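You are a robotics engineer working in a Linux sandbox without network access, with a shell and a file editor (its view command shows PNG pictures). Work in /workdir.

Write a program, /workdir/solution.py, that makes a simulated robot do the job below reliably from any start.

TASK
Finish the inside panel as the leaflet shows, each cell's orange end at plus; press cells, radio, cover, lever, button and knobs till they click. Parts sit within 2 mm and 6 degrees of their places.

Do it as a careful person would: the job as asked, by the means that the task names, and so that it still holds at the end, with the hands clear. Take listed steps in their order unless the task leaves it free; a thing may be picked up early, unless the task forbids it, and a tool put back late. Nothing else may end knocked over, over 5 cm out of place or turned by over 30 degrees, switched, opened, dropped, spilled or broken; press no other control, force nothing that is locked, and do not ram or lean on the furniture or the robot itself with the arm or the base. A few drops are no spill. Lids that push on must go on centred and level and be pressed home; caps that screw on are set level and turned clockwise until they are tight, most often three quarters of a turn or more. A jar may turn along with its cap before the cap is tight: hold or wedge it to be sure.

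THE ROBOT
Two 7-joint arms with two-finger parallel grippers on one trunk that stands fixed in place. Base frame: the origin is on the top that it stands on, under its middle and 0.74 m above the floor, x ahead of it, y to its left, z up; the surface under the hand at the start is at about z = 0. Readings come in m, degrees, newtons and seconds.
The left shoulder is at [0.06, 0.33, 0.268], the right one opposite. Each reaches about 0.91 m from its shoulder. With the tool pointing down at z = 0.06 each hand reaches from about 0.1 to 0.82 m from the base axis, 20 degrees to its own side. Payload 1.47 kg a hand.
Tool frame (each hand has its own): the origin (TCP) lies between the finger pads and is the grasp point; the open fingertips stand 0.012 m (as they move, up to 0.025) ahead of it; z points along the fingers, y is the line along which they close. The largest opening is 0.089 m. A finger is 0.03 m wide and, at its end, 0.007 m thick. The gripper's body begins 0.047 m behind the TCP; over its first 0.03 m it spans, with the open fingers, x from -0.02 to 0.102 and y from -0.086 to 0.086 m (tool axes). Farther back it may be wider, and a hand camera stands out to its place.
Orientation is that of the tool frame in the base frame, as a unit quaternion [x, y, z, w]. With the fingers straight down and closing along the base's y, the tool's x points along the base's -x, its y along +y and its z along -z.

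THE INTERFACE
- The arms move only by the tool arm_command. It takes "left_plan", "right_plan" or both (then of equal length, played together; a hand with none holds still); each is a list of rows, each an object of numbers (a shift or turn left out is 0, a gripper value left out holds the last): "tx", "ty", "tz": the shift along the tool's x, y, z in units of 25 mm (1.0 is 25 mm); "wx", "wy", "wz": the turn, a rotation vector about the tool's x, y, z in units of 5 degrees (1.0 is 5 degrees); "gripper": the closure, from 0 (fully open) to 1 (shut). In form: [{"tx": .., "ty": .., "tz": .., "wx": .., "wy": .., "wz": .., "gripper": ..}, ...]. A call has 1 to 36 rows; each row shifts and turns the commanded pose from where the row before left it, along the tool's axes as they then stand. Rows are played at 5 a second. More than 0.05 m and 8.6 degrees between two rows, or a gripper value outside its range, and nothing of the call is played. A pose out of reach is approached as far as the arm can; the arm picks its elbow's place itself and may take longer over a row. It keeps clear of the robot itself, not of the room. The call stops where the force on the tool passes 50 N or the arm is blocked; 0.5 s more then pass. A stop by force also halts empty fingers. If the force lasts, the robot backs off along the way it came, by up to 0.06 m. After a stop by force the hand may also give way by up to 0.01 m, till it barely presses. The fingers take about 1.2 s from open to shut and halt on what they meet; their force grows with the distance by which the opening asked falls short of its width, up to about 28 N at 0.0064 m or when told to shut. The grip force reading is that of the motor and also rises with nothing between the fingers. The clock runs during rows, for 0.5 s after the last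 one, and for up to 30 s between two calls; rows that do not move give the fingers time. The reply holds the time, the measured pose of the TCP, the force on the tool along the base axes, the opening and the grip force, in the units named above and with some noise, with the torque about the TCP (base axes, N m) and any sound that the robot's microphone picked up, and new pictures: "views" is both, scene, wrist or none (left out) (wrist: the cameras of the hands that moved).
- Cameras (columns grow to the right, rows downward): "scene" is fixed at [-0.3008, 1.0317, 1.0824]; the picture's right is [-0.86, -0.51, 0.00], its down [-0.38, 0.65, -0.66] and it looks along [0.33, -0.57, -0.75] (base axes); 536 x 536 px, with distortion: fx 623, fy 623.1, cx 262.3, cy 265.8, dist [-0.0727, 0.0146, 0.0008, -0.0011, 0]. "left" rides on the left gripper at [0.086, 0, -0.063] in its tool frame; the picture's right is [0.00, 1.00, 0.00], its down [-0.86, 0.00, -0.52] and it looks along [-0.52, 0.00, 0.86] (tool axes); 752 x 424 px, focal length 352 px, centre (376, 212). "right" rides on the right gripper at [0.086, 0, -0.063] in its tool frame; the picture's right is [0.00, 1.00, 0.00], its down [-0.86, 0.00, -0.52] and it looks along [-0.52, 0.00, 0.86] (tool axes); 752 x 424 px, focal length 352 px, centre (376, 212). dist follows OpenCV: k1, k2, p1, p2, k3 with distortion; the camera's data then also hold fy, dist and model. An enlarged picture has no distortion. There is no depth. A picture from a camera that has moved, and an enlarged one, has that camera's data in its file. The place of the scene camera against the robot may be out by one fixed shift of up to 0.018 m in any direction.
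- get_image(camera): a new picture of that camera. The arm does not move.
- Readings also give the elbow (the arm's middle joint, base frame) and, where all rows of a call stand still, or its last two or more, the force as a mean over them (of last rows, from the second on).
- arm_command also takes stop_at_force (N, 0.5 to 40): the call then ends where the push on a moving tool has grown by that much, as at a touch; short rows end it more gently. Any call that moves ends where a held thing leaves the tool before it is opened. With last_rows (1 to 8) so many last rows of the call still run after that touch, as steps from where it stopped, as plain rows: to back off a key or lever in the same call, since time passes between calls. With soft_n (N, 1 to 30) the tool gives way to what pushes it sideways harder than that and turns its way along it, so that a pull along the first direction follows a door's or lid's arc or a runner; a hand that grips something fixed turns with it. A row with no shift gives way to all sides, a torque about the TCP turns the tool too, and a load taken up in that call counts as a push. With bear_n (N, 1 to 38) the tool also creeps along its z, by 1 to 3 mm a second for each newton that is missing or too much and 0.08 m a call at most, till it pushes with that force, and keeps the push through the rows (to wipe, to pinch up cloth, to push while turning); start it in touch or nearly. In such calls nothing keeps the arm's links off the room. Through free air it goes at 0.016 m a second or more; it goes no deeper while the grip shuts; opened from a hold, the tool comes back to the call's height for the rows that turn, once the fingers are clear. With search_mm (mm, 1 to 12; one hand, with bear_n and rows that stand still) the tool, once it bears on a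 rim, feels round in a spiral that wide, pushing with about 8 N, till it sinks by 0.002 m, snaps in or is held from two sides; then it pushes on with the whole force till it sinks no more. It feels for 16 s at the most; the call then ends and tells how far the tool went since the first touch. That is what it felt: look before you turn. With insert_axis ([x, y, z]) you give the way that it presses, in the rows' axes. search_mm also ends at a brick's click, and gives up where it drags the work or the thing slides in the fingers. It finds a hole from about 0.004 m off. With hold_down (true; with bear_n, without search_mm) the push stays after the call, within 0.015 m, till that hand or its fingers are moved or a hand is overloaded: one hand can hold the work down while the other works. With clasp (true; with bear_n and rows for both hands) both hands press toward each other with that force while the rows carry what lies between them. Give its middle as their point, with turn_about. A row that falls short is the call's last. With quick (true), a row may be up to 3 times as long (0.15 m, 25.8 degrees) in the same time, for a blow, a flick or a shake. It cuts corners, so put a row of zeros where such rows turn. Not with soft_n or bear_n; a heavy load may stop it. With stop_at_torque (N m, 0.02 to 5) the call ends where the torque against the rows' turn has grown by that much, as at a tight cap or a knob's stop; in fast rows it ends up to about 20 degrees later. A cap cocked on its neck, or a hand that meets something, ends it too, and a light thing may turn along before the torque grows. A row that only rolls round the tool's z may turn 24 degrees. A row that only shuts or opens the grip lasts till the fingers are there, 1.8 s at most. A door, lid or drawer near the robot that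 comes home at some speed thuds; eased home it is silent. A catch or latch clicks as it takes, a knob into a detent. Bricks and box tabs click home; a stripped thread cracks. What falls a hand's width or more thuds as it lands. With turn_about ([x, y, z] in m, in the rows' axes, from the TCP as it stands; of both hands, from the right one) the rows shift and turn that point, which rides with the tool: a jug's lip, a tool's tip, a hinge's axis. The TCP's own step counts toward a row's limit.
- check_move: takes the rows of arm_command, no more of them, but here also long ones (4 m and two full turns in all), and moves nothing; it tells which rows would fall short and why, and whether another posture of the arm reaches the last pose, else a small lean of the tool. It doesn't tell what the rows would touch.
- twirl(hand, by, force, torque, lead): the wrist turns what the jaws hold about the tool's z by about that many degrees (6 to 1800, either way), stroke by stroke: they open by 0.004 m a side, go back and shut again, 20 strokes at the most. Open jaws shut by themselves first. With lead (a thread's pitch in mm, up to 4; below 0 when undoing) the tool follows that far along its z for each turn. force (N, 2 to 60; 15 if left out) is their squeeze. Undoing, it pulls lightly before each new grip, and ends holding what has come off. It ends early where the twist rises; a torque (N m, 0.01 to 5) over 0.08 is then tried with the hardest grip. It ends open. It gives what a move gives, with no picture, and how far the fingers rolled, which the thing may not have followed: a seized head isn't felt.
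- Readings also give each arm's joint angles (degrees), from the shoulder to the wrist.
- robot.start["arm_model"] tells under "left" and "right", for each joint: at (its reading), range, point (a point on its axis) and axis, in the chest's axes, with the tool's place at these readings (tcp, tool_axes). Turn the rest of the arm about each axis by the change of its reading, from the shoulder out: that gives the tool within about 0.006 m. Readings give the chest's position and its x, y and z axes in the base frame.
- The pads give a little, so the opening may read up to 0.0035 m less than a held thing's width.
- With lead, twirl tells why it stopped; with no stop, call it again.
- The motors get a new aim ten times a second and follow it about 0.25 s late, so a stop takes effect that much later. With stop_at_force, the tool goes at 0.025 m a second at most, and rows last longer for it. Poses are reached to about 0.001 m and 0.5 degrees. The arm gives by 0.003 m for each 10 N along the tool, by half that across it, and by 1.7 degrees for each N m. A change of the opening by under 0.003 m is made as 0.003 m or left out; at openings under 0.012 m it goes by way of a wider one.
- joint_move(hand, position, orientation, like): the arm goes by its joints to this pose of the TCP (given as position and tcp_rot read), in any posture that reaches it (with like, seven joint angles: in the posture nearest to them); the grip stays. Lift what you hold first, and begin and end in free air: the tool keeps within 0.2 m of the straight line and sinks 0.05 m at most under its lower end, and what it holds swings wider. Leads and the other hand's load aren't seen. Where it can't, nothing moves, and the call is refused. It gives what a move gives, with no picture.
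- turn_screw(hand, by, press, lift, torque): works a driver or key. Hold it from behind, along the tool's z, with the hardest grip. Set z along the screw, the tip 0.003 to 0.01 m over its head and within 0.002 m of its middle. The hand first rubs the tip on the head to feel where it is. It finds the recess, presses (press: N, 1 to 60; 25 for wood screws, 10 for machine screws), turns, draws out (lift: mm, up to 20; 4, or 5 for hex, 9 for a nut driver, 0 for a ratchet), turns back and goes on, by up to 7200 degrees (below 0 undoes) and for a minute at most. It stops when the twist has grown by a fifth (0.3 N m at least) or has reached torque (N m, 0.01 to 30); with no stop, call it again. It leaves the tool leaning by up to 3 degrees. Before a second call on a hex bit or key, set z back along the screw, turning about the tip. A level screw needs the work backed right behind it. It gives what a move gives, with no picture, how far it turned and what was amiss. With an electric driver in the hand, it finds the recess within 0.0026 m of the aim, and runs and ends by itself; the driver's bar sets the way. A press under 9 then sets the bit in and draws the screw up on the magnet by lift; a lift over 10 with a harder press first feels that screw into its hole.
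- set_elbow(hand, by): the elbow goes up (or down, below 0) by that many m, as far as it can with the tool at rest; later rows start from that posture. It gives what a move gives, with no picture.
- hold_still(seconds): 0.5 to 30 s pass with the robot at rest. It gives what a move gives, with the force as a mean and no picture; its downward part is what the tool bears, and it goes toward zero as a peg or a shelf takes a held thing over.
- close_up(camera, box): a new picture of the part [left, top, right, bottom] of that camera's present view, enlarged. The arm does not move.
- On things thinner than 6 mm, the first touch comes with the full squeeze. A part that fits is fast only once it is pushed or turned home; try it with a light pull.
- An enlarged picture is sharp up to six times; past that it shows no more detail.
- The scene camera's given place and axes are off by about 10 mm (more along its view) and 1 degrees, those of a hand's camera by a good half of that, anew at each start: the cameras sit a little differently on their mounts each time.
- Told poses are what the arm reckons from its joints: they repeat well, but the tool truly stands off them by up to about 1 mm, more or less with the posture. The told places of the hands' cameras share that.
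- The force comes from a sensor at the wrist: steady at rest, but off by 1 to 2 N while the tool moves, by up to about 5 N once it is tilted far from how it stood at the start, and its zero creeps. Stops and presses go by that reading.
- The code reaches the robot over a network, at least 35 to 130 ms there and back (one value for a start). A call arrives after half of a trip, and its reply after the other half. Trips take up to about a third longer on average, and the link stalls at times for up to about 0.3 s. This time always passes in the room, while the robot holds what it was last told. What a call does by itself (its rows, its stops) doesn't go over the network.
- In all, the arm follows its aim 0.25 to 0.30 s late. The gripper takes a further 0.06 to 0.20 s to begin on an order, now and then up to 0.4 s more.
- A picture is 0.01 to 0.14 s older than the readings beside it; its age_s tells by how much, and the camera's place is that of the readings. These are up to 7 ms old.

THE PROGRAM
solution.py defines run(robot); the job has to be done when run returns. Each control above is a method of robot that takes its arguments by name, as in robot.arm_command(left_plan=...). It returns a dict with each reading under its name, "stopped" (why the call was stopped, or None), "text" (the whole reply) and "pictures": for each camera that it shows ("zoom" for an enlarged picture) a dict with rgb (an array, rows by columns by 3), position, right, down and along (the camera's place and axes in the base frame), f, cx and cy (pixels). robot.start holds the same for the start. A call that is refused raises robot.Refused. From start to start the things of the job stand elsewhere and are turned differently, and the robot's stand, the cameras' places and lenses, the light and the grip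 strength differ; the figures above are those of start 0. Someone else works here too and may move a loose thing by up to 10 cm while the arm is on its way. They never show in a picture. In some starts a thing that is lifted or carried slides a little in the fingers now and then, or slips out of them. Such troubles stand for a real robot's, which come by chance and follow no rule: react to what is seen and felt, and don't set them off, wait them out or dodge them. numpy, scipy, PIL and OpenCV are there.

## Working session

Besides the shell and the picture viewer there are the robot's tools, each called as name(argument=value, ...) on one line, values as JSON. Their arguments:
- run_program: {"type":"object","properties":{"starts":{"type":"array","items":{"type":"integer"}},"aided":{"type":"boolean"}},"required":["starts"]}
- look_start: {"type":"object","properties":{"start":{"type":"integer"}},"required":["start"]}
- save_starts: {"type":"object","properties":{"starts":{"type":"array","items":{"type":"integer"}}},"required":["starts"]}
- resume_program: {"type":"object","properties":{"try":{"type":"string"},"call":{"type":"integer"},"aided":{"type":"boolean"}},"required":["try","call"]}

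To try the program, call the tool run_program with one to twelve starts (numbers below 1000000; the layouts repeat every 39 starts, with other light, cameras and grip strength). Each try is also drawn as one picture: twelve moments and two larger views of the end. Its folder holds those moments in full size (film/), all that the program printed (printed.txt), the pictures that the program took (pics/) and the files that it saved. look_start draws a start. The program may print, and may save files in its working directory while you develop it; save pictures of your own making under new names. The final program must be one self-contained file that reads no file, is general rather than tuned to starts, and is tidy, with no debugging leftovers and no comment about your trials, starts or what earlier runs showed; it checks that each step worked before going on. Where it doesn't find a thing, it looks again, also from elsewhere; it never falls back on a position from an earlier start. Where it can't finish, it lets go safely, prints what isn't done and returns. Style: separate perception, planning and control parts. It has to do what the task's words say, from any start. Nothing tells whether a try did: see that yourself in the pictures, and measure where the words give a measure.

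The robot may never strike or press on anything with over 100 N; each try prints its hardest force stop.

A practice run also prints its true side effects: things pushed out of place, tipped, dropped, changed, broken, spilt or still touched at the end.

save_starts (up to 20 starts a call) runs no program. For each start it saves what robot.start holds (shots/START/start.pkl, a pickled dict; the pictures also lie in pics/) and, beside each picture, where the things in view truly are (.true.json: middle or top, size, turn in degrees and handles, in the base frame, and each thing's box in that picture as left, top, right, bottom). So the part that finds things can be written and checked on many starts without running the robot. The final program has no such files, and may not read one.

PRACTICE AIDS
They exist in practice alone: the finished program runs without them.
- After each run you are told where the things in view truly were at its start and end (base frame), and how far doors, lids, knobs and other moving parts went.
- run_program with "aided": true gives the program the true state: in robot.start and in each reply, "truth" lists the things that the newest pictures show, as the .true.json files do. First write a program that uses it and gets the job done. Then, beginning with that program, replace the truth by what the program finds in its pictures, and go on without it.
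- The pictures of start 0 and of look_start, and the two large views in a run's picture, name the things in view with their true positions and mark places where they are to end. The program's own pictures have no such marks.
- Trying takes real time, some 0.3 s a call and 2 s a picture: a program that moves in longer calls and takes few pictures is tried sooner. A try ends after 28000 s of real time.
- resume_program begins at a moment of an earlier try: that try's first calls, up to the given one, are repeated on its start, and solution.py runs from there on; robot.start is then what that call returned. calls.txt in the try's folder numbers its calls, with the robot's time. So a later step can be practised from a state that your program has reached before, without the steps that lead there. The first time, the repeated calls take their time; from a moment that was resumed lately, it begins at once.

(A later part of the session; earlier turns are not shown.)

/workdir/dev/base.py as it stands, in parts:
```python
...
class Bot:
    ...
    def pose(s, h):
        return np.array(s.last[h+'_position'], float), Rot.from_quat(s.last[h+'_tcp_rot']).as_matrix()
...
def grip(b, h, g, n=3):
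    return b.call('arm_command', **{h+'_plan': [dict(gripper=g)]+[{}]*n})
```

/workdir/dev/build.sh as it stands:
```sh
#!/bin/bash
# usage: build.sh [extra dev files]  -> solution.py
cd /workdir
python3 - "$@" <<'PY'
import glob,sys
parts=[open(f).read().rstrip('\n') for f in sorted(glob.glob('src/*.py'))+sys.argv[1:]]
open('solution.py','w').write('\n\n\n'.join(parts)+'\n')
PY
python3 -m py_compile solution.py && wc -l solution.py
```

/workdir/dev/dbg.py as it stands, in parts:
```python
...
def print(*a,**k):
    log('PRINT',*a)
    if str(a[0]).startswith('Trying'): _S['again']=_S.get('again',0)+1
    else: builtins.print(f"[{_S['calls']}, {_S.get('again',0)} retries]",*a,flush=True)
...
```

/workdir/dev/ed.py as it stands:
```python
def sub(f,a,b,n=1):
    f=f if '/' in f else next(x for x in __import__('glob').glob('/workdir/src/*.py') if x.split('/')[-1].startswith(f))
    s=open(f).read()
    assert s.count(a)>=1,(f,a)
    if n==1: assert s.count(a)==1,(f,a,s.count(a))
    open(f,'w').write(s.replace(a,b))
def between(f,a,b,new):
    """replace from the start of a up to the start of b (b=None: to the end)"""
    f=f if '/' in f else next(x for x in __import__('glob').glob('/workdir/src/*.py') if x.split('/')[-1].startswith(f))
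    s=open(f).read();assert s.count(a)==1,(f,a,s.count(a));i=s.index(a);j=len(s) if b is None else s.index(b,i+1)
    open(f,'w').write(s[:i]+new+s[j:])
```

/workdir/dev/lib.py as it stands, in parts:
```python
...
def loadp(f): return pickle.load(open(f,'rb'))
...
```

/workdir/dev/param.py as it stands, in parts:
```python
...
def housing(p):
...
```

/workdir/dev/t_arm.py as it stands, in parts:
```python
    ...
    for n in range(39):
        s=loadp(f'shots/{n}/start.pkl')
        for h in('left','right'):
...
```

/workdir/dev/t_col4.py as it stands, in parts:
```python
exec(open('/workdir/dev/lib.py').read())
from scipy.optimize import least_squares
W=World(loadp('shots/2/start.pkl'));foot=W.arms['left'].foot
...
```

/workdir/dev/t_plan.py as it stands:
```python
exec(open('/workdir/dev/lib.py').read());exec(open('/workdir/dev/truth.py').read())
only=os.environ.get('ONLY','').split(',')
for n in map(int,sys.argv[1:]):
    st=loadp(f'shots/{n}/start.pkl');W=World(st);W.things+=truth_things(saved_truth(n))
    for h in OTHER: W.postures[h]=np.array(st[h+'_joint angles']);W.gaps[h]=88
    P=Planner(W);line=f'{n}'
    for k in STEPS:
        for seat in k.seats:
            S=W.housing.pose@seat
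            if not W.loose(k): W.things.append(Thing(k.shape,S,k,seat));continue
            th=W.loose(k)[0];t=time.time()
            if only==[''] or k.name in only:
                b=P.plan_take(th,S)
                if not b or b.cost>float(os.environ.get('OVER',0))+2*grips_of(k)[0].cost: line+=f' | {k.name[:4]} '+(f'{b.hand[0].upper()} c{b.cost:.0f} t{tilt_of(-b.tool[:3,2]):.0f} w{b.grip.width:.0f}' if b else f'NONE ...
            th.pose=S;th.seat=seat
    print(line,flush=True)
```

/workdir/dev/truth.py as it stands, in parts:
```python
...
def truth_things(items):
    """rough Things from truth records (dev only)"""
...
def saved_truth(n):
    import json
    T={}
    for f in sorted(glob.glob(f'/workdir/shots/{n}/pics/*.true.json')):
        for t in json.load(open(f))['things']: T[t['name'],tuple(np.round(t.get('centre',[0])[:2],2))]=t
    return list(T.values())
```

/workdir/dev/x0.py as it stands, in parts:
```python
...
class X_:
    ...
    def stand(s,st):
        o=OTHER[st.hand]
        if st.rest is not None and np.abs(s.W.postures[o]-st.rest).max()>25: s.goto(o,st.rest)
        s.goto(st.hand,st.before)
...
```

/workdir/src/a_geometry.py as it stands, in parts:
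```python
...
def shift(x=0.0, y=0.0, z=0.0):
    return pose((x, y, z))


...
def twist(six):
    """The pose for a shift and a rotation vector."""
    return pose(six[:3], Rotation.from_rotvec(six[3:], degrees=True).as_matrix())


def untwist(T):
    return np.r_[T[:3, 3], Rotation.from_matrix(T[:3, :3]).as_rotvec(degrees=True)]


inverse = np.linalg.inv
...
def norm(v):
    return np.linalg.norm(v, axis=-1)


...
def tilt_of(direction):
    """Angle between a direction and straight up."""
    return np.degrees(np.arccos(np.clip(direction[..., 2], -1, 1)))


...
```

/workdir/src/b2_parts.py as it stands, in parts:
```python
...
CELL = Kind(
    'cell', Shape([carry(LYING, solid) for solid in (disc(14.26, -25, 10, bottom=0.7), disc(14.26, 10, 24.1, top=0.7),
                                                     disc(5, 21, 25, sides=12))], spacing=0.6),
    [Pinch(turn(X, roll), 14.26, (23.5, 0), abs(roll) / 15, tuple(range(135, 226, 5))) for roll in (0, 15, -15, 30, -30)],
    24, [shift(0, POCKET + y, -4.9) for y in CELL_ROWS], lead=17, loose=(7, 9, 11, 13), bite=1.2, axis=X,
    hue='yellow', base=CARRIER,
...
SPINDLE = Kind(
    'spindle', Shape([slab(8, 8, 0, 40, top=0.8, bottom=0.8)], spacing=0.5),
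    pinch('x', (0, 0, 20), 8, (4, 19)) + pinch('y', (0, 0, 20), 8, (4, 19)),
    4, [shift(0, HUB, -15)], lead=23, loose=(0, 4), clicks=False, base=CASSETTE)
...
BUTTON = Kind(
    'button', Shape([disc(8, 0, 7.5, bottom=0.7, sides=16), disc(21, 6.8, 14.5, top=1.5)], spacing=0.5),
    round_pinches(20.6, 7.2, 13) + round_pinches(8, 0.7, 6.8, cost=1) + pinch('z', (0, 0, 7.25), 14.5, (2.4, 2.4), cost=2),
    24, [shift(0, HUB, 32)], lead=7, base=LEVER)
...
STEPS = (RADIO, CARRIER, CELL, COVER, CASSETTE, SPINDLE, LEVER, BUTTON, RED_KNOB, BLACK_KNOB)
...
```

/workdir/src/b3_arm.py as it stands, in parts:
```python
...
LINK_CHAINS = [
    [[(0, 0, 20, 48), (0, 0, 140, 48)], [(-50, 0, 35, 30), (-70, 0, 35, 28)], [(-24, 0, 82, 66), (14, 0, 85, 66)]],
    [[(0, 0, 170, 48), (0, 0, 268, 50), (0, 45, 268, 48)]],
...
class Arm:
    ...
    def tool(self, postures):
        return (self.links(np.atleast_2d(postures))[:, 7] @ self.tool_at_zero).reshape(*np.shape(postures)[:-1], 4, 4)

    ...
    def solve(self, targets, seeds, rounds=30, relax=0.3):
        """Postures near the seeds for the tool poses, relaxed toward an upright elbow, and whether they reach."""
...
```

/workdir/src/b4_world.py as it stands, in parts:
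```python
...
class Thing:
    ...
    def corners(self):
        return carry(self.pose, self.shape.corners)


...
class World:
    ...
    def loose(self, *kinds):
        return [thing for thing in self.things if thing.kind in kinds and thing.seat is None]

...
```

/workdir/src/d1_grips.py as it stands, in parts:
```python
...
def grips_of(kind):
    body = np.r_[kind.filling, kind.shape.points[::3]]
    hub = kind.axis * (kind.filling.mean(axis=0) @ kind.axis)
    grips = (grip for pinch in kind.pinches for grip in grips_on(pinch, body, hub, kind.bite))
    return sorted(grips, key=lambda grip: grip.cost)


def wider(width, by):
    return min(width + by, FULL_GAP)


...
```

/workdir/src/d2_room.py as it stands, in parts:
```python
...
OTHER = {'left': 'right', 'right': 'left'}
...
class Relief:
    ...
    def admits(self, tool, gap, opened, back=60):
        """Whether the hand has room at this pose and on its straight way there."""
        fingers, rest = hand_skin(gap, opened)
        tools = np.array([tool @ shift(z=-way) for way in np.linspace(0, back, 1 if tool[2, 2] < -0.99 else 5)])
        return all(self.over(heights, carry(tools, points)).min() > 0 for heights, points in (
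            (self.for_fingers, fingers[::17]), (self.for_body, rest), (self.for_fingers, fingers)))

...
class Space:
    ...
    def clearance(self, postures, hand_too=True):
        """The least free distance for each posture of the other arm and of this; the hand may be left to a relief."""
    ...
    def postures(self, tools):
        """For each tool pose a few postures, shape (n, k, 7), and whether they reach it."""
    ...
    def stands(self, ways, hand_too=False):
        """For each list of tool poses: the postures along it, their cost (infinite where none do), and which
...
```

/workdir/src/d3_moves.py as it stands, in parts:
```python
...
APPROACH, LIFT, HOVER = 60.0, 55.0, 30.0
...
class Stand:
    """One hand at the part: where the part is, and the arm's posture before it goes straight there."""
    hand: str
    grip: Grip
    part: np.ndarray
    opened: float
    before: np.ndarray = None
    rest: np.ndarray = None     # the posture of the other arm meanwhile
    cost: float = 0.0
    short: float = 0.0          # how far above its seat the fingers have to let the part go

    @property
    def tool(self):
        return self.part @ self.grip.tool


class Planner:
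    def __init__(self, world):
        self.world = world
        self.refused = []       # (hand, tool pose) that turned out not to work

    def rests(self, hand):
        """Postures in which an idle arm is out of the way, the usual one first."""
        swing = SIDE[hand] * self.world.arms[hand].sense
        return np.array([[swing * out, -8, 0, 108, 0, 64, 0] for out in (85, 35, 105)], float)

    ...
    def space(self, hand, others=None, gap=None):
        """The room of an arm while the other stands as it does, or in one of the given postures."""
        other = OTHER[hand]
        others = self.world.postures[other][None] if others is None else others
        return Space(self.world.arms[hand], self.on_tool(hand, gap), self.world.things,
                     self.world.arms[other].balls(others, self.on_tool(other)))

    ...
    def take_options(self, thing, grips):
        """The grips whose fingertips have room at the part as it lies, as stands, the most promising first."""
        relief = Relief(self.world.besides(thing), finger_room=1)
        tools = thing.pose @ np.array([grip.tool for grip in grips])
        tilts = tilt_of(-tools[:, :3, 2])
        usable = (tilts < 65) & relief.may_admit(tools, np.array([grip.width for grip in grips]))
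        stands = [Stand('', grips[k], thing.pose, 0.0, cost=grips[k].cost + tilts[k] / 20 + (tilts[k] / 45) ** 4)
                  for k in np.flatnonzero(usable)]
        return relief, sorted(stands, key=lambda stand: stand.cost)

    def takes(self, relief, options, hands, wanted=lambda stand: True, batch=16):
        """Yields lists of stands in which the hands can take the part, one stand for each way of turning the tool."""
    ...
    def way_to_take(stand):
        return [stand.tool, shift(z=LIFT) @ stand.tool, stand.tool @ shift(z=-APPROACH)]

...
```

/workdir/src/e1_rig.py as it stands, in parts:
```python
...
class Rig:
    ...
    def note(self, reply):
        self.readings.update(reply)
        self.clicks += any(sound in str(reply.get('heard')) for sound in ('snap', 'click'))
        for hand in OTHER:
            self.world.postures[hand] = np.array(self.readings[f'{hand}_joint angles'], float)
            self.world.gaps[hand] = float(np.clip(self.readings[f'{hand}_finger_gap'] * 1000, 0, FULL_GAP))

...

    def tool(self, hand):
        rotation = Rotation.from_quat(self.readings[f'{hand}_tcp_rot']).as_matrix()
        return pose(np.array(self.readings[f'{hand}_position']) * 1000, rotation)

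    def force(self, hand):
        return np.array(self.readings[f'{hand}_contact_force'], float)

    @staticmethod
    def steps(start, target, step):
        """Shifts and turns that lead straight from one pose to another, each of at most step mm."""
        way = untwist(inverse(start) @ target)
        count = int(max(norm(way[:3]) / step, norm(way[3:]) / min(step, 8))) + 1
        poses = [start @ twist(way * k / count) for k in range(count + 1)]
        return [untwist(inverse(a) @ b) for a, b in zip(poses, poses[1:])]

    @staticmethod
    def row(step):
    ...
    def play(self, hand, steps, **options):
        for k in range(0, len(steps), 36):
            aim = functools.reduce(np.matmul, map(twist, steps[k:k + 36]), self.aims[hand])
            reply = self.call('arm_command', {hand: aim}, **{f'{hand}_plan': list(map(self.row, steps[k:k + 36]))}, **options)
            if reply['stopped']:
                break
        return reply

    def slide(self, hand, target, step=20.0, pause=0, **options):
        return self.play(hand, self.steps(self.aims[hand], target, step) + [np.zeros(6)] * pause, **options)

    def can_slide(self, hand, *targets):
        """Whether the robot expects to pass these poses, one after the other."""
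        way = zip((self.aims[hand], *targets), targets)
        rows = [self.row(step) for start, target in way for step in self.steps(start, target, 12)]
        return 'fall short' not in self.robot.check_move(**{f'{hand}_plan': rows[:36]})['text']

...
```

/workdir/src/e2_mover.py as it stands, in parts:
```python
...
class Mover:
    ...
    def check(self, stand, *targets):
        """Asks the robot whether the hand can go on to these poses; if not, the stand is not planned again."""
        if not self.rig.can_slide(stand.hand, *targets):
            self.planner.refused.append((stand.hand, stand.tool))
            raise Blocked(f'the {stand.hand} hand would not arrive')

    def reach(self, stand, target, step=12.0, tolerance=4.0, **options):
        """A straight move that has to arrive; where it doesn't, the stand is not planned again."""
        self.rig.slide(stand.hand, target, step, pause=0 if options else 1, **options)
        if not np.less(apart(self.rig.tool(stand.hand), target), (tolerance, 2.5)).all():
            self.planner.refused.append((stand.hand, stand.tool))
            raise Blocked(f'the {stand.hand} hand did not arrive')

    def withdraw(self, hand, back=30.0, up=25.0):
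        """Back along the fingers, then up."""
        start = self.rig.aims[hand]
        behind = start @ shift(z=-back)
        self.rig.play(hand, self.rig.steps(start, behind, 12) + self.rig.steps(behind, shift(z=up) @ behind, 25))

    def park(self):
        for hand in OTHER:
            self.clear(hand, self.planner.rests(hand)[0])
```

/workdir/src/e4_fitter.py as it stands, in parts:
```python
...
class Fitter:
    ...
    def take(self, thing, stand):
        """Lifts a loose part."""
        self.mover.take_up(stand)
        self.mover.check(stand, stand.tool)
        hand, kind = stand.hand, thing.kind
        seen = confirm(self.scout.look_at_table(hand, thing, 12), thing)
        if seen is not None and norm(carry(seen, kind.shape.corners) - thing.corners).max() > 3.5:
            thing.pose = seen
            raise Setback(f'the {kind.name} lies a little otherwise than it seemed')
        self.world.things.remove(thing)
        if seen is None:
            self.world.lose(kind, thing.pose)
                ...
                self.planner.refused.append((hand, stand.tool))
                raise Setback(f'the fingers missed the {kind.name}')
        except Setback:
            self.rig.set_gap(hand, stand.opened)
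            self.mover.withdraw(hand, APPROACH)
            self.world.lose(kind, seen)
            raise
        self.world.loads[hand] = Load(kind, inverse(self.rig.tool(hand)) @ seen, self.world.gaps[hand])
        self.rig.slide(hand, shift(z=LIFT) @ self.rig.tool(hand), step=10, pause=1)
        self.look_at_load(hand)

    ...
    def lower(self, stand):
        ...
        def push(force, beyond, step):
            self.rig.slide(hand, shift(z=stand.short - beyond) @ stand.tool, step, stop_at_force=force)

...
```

```bash
cd /workdir; export OMP_NUM_THREADS=1; cat dev/t_col4.py | head -40; cat > dev/t_btn.py <<'E'
exec(open('/workdir/dev/lib.py').read());exec(open('/workdir/dev/truth.py').read())
n=0
st=loadp(f'shots/{n}/start.pkl');W=World(st);W.things+=truth_things(saved_truth(n))
for h in OTHER: W.postures[h]=np.array(st[h+'_joint angles']);W.gaps[h]=88
P=Planner(W)
for k in STEPS[:7]:
    for seat in k.seats:
        if W.loose(k): th=W.loose(k)[0];th.pose=W.housing.pose@seat;th.seat=seat
th=W.loose(BUTTON)[0];print(untwist(th.pose));grips=grips_of(BUTTON)
relief,options=P.take_options(th,grips);print(len(grips),len(options))
ok=[]
for s in options:
    w=s.grip.width
    by=next((by for by in (14,9,5) if relief.admits(s.tool,w,wider(w,by),APPROACH)),0)
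    if by: ok.append(replace(s,opened=wider(w,by)))
print(len(ok))
for hand in OTHER:
    res=[]
    for op in sorted({s.opened for s in ok}):
        ss=[s for s in ok if s.opened==op]
        sp=P.space(hand,P.rests(OTHER[hand]),op)
        q,u=sp.postures([s.tool for s in ss])
        for s,qq,uu in zip(ss,q,u):
            if uu.any():
                c=sp.clearance(qq[uu],False).max(0);res.append((c.max(),op,s,qq[uu][c.argmax()]))
    res.sort(key=lambda r:-r[0])
    for c,op,s,q in res[:8]: print(hand,round(c,1),op,'tilt',round(tilt_of(-s.tool[:3,2])),'z',s.tool[:3,2],'x',s.tool[:3,0],q.round())
E
time python3 dev/t_btn.py
```

```text
exec(open('/workdir/dev/lib.py').read())
from scipy.optimize import least_squares
W=World(loadp('shots/2/start.pkl'));foot=W.arms['left'].foot
new=[r for r in loadp('runs/028_start78/recs.pkl') if r['k']>2 and 'body' in r['why']]
own=[dict(r,hand='left') for r in loadp('runs/027_start2/recs.pkl') if r['k']>2 and 'body' in r['why']]
oth=[dict(r,hand='right') for r in loadp(glob.glob('runs/020*/recs.pkl')[0]) if r['kind']=='other' and r['k']>2 and 'body' in r['why']]
T=np.array([[-.41,-.88,.24,17.4],[-.76,.48,.44,232],[-.5,0,-.86,50.1],[0,0,0,1]]);T[:3,:3]=Rotation.from_matrix(T[:3,:3]).as_matrix()
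recs=[dict(hand='left',gap=34,T=T)]+new+own+oth
Ts=np.array([r['T'] for r in recs]);Ts[:,:3,3]-=foot;G=np.array([float(r['gap']) for r in recs]);isown=np.array([r['hand']=='left' for r in recs])
def terms(p):
    x0,z0,z1,a,b,R,a2,z2,R2,yb,zb,Rb,xc,zc,Rc,x1=p
    def d(loc):
        P=np.einsum('nij,nj->ni',Ts[:,:3,:3],loc)+Ts[:,:3,3];A=np.array([x0,0,z0]);B=np.array([x1,0,z1]);u=np.clip((P-A)@(B-A)/((B-A)@(B-A)),0,1);return norm(P-A-u[:,None]*(B-A))
    o=np.zeros(len(G));tip=tip_reach(G)
    f=np.min([d(np.c_[o,s*(G/2+a),tip-b]) for s in(1,-1)],0)-R
    f2=np.min([d(np.c_[o,s*(G/2+a2),tip-z2]) for s in(1,-1)],0)-R2
    bd=np.min([d(np.c_[o,s*yb+o,o-zb]) for s in(1,-1)],0)-Rb
    c=d(np.c_[o+xc,o,o-zc])-Rc
    return np.array([f,f2,bd,c])
def res(p):
    m=terms(p).min(0);return np.r_[np.where(m<0,m*2,np.where(isown,m*.5,m)),.03*(p-p0)]
best=None
for z0 in(30,50,70):
  for x0 in (-5,-20):
    p0=np.array([x0-20,z0,100,3,12,95,10,45,95,30,75,105,86,82,90.,10])
    s=least_squares(res,p0,loss='soft_l1',f_scale=1.5)
    if best is None or s.cost<best.cost: best=s
print(best.cost,best.x.round(1));t=terms(best.x)
print('fail',t[:,0].round());m=t.min(0)
print('own',np.percentile(m[isown],[0,10,25,50,75,90,100]).round(1),'other',np.percentile(m[~isown],[0,10,25,50,75,90,100]).round(1),np.bincount(t.argmin(0)))

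# how my balls stand to that capsule
p=best.x;A=np.array([p[0],0,p[1]]);B=np.array([p[-1],0,p[2]]);rows=[]
for T,g in zip(Ts,G):
    b=hand_balls(g);P=carry(T,b[:,:3]);u=np.clip((P-A)@(B-A)/((B-A)@(B-A)),0,1);d=norm(P-A-u[:,None]*(B-A))-b[:,3]
    cam=b[:,0]>40;fin=(b[:,2]>-55);rows.append([d[fin].min(),d[~fin&~cam].min(),d[cam].min()])
rows=np.array(rows);w=t.argmin(0)
for j,sel in enumerate((w<=1,w==2,w==3)): print(j,np.percentile(rows[sel&(m<5),j],[0,10,50,90,100]).round())
[  25.    247.     -0.25   -0.     -0.   -148.  ]
23280 2486
243
left 14.0 34.6 tilt 30 z [ 0.11  0.49 -0.87] x [-0.19 -0.84 -0.5 ] [107. -21.   0. 176.   3.  55.   2.]
left 13.0 34.6 tilt 30 z [-0.02  0.5  -0.87] x [ 0.03 -0.87 -0.5 ] [ 99. -22.   0. 177.   7.  55.   6.]
left 10.2 34.6 tilt 30 z [ 0.23  0.44 -0.87] x [-0.41 -0.76 -0.5 ] [116. -21.  -0. 176.  -2.  55.  -1.]
left 9.4 34.6 tilt 15 z [-0.08  0.25 -0.97] x [ 0.28 -0.92 -0.26] [  90.    3.    1.  162. -171.  -30. -171.]
left 8.8 34.6 tilt 30 z [-0.15  0.48 -0.87] x [ 0.25 -0.83 -0.5 ] [ 111.   20.  -28.  153. -159.  -42.  169.]
left 8.8 34.6 tilt 30 z [ 0.11  0.49 -0.87] x [-0.19 -0.84 -0.5 ] [107. -23.   0. 177.   3.  55.   2.]
left 8.7 34.6 tilt 30 z [ 0.11  0.49 -0.87] x [-0.19 -0.84 -0.5 ] [107. -23.   0. 177.   3.  56.   2.]
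left 8.6 34.6 tilt 30 z [ 0.11  0.49 -0.87] x [-0.19 -0.84 -0.5 ] [107. -23.   0. 177.   3.  56.   2.]
right 14.0 34.6 tilt 30 z [ 0.11  0.49 -0.87] x [-0.19 -0.84 -0.5 ] [ 89.  29.   0. 121. -80.   6. -90.]
right 13.0 34.6 tilt 30 z [-0.02  0.5  -0.87] x [ 0.03 -0.87 -0.5 ] [  84.   30.    0.  121.  -80.   -4. -107.]
right 9.6 34.6 tilt 45 z [-0.02  0.71 -0.71] x [-0.02  0.71  0.71] [  76.   30.   16.  118. -162.   13.  155.]
right 9.5 34.6 tilt 15 z [ 0.06  0.25 -0.97] x [-0.22 -0.94 -0.26] [  95.   28.   -1.  120.  -13.   18. -151.]
right 9.5 34.6 tilt 15 z [-0.01  0.26 -0.97] x [ 0.03 -0.97 -0.26] [  76.   29.   16.  120.  -24.   18. -161.]
right 9.4 34.6 tilt 15 z [ 0.12  0.23 -0.97] x [-0.45 -0.85 -0.26] [  96.   29.   -1.  118.  -21.   22. -128.]
right 9.4 34.6 tilt 15 z [-0.08  0.25 -0.97] x [ 0.28 -0.92 -0.26] [ 93.  28.   0. 121.  12.  17. 155.]
right 8.9 34.6 tilt 45 z [-0.02  0.71 -0.71] x [-0.02  0.71  0.71] [  76.   30.   16.  118. -162.   13.  155.]
real	0m3.878s
user	0m3.765s
sys	0m0.091s
```

```bash
cd /workdir; export OMP_NUM_THREADS=1; cat >> dev/t_btn.py <<'E'
print()
for hand in OTHER:
    ss=[s for s in ok if s.opened>34 and s.opened<35]
    sp=P.space(hand,P.rests(OTHER[hand]),34.6)
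    for name,way in dict(v55=lambda s:[s.tool,shift(z=55)@s.tool,s.tool@shift(z=-60)],app=lambda s:[s.tool,s.tool@shift(z=-60)],v25=lambda s:[s.tool,shift(z=25)@s.tool,shift(z=25)@s.tool@shift(z=-35),s.tool@shift(z=-60)],v15=lambda s:[s.tool,shift(z=15)@s.tool,shift(z=15)@s.tool@shift(z=-45),s.tool@shift(z=-60)]).items():
        c=sp.stands([way(s) for s in ss])[1];print(hand,name,np.isfinite(c).sum(),np.sort(c)[:5])
E
time python3 dev/t_btn.py | tail -9
```

```text
left v55 0 [inf inf inf inf inf]
left app 9 [4.17 4.42 4.61 4.95 4.96]
left v25 0 [inf inf inf inf inf]
left v15 1 [5.12  inf  inf  inf  inf]
right v55 0 [inf inf inf inf inf]
right app 21 [3.14 3.17 3.27 3.27 3.81]
right v25 0 [inf inf inf inf inf]
right v15 8 [3.46 3.49 4.05 4.08 4.18]
real	0m14.622s
user	0m12.761s
sys	0m1.782s
```

```bash
cd /workdir; export OMP_NUM_THREADS=1; cat > /tmp/e.py <<'E'
exec(open('/workdir/dev/ed.py').read())
sub('d3','''    short: float = 0.0          # how far above its seat the fingers have to let the part go
''','''    short: float = 0.0          # how far above its seat the fingers have to let the part go
    rise: float = LIFT          # how much of a lift goes straight up; the rest goes back along the fingers
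''')
sub('d3','''        return self.part @ self.grip.tool

''','''        return self.part @ self.grip.tool

    def lift(self, tool):
        """The poses through which the part is lifted."""
        raised = shift(z=self.rise) @ tool
        return [raised, raised @ shift(z=self.rise - LIFT)]

''')
sub('d3','''        stands = [Stand('', grips[k], thing.pose, 0.0, cost=grips[k].cost + tilts[k] / 20 + (tilts[k] / 45) ** 4)
                  for k in np.flatnonzero(usable)]
''','''        by_a_foot = any(norm(thing.middle - arm.foot) < 150 for arm in self.world.arms.values())
        stands = [Stand('', grips[k], thing.pose, 0.0, cost=grips[k].cost + tilts[k] / 20 + (tilts[k] / 45) ** 4,
                        rise=15 if by_a_foot else LIFT) for k in np.flatnonzero(usable)]
''')
sub('d3',"return [stand.tool, shift(z=LIFT) @ stand.tool, stand.tool @ shift(z=-APPROACH)]","return [stand.tool, *stand.lift(stand.tool), stand.tool @ shift(z=-APPROACH)]")
sub('e1','''    def slide(self, hand, target, step=20.0, pause=0, **options):
        return self.play(hand, self.steps(self.aims[hand], target, step) + [np.zeros(6)] * pause, **options)

    def can_slide(self, hand, *targets):
        """Whether the robot expects to pass these poses, one after the other."""
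        way = zip((self.aims[hand], *targets), targets)
        rows = [self.row(step) for start, target in way for step in self.steps(start, target, 12)]
''','''    def slide(self, hand, *targets, step=20.0, pause=0, **options):
        return self.play(hand, self.steps([self.aims[hand], *targets], step) + [np.zeros(6)] * pause, **options)

    def can_slide(self, hand, *targets):
        """Whether the robot expects to pass these poses, one after the other."""
        rows = list(map(self.row, self.steps([self.aims[hand], *targets], 12)))
''')
between('e1','''    def steps(start, target, step):''','''    @staticmethod
    def row''','''    def steps(corners, step):
        """Shifts and turns that lead straight from each pose to the next, each of at most step mm."""
        poses = corners[:1]
        for start, target in zip(corners, corners[1:]):
            way = untwist(inverse(start) @ target)
            count = int(max(norm(way[:3]) / step, norm(way[3:]) / min(step, 8))) + 1
            poses += [start @ twist(way * (k + 1) / count) for k in range(count)]
        return [untwist(inverse(a) @ b) for a, b in zip(poses, poses[1:])]

''')
sub('e2',"self.rig.slide(stand.hand, target, step, pause","self.rig.slide(stand.hand, target, step=step, pause")
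between('e2',"        start = self.rig.aims[hand]\n","\n    def park",'''        behind = self.rig.aims[hand] @ shift(z=-back)
        self.rig.slide(hand, behind, shift(z=up) @ behind, step=12)
''')
sub('e4',"self.mover.check(stand, stand.tool)","self.mover.check(stand, stand.tool, *stand.lift(stand.tool))")
sub('e4',"self.rig.slide(hand, shift(z=LIFT) @ self.rig.tool(hand), step=10, pause=1)","self.rig.slide(hand, *stand.lift(self.rig.tool(hand)), step=10, pause=1)")
sub('e4',"@ stand.tool, step, stop_at_force=force)","@ stand.tool, step=step, stop_at_force=force)",2)
E
python3 /tmp/e.py; grep -n "slide(" src/*.py | cut -c1-190;  (time ONLY=button OVER=-99 python3 dev/t_plan.py 0 ) 2>&1 | grep -v '^$' | head -6 & (ONLY=lever OVER=-99 python3 dev/t_plan.py 30) ; wait
```

```text
src/e1_rig.py:88:    def slide(self, hand, *targets, step=20.0, pause=0, **options):
src/e1_rig.py:91:    def can_slide(self, hand, *targets):
src/e1_rig.py:107:            if np.abs(posture - self.world.postures[hand]) @ JOINT_WEIGHTS < 35 and self.can_slide(hand, tool):
src/e1_rig.py:108:                return self.slide(hand, tool, step=12)
src/e2_mover.py:44:        if not self.rig.can_slide(stand.hand, *targets):
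src/e2_mover.py:50:        self.rig.slide(stand.hand, target, step=step, pause=0 if options else 1, **options)
src/e2_mover.py:58:        self.rig.slide(hand, behind, shift(z=up) @ behind, step=12)
src/e4_fitter.py:30:        self.rig.slide(hand, shift(z=-1.2) @ stand.tool, step=0.7, stop_at_force=3.5)
src/e4_fitter.py:31:        self.rig.slide(hand, shift(z=0.4) @ self.rig.tool(hand))
src/e4_fitter.py:62:        self.rig.slide(hand, *stand.lift(self.rig.tool(hand)), step=10, pause=1)
src/e4_fitter.py:101:        self.rig.slide(hand, shift(z=stand.short - 1) @ stand.tool, step=2, stop_at_force=3)
src/e4_fitter.py:131:            self.rig.slide(hand, shift(z=stand.short - beyond) @ stand.tool, step=step, stop_at_force=force)
src/e4_fitter.py:157:            self.rig.slide(hand, shift(z=kind.lead + HOVER) @ stand.tool, step=6)
src/e4_fitter.py:176:            self.rig.slide(stand.hand, shift(z=-3 - 0.4 * force) @ stand.tool, step=step, stop_at_force=force)
src/f_job.py:23:            self.rig.slide(hand, shift(z=max(0, 330 - tool[2, 3])) @ tool, step=40)
0 | butt NONE [ 25 247]
real	0m20.232s
user	0m19.788s
sys	0m0.309s
30 | leve L c34 t10 w35 [ 48 217]
```

```bash
cd /workdir; export OMP_NUM_THREADS=1; python3 - <<'E'
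s=open('dev/t_btn.py').read()
s=s[:s.index('ok=[]')]+'''
def probe(hand,stands,way,aloft=False):
    if not stands: return []
    sp=P.space(hand,P.rests(OTHER[hand]),max(s.opened for s in stands))
    for s in stands:
        w=way(s);q,u=sp.postures(w[:1]);best=None
        for qq in q[0][u[0]]:
            cs=[];cur=qq[None]
            for T in w:
                cur,r=sp.arm.solve(T[None],cur,rounds=10,relax=0);cs.append(sp.clearance(cur,False).max() if r[0] else -99)
            if best is None or min(cs)>min(best): best=cs
        if best and min(best)>-2: print(hand,np.round(best),s.opened,s.tool[:3,2],s.tool[:3,0],round(s.cost,1),s.grip.width)
    return []
P.reachable=probe
list(P.takes(relief,options,OTHER))
'''
open('dev/t_btn2.py','w').write(s)
E
python3 dev/t_btn2.py
```

```text
[  25.    247.     -0.25   -0.     -0.   -148.  ]
23280 2486
left [ 9.  1. 10. 19.] 34.6 [ 0.11  0.49 -0.87] [-0.19 -0.84 -0.5 ] 5.6 20.6
right [4. 3. 1. 5.] 34.6 [-0.08  0.25 -0.97] [ 0.28 -0.92 -0.26] 4.6 20.6
right [ 9.  1. 10.  6.] 34.6 [ 0.11  0.49 -0.87] [-0.19 -0.84 -0.5 ] 5.6 20.6
right [ 8. -0.  9. 18.] 34.6 [-0.02  0.5  -0.87] [ 0.03 -0.87 -0.5 ] 5.6 20.6
```

```bash
cd /workdir; export OMP_NUM_THREADS=1; cat > /tmp/e.py <<'E'
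exec(open('/workdir/dev/ed.py').read())
between('d3',"        by_a_foot =","        return relief, sorted(stands",'''        by_a_foot = any(norm(thing.middle - arm.foot) < 150 for arm in self.world.arms.values())
        rise = LIFT if not by_a_foot else 15 if thing.kind in (CELL, SPINDLE) else 5
        stands = [Stand('', grips[k], thing.pose, 0.0, cost=grips[k].cost + tilts[k] / 20 + (tilts[k] / 45) ** 4, rise=rise)
                  for k in np.flatnonzero(usable)]
''')
sub('b3',"[(-24, 0, 82, 66), (14, 0, 85, 66)]","[(-24, 0, 82, 64), (14, 0, 85, 64)]")
E
python3 /tmp/e.py; (time ONLY=button OVER=-99 python3 dev/t_plan.py 0 ) 2>&1 | grep -v '^$' | head -2; (OVER=14 python3 dev/t_plan.py $(seq 0 2 38) > dev/p1.txt 2>&1 &) ; (OVER=14 python3 dev/t_plan.py $(seq 1 2 37) > dev/p2.txt 2>&1 &); dev/build.sh dev/dbg.py; ls dev/resume.txt
```

```text
0 | butt L c11 t30 w21 [ 25 247]
real	0m19.113s
2584 solution.pyls: cannot access 'dev/resume.txt': No such file or directory
```

```bash
pkill -f t_plan.py; cd /workdir; df -h . | tail -1; du -sh runs
```

```text
/dev/vda        252G  2.3G   79G   3% /
697M	runs
```

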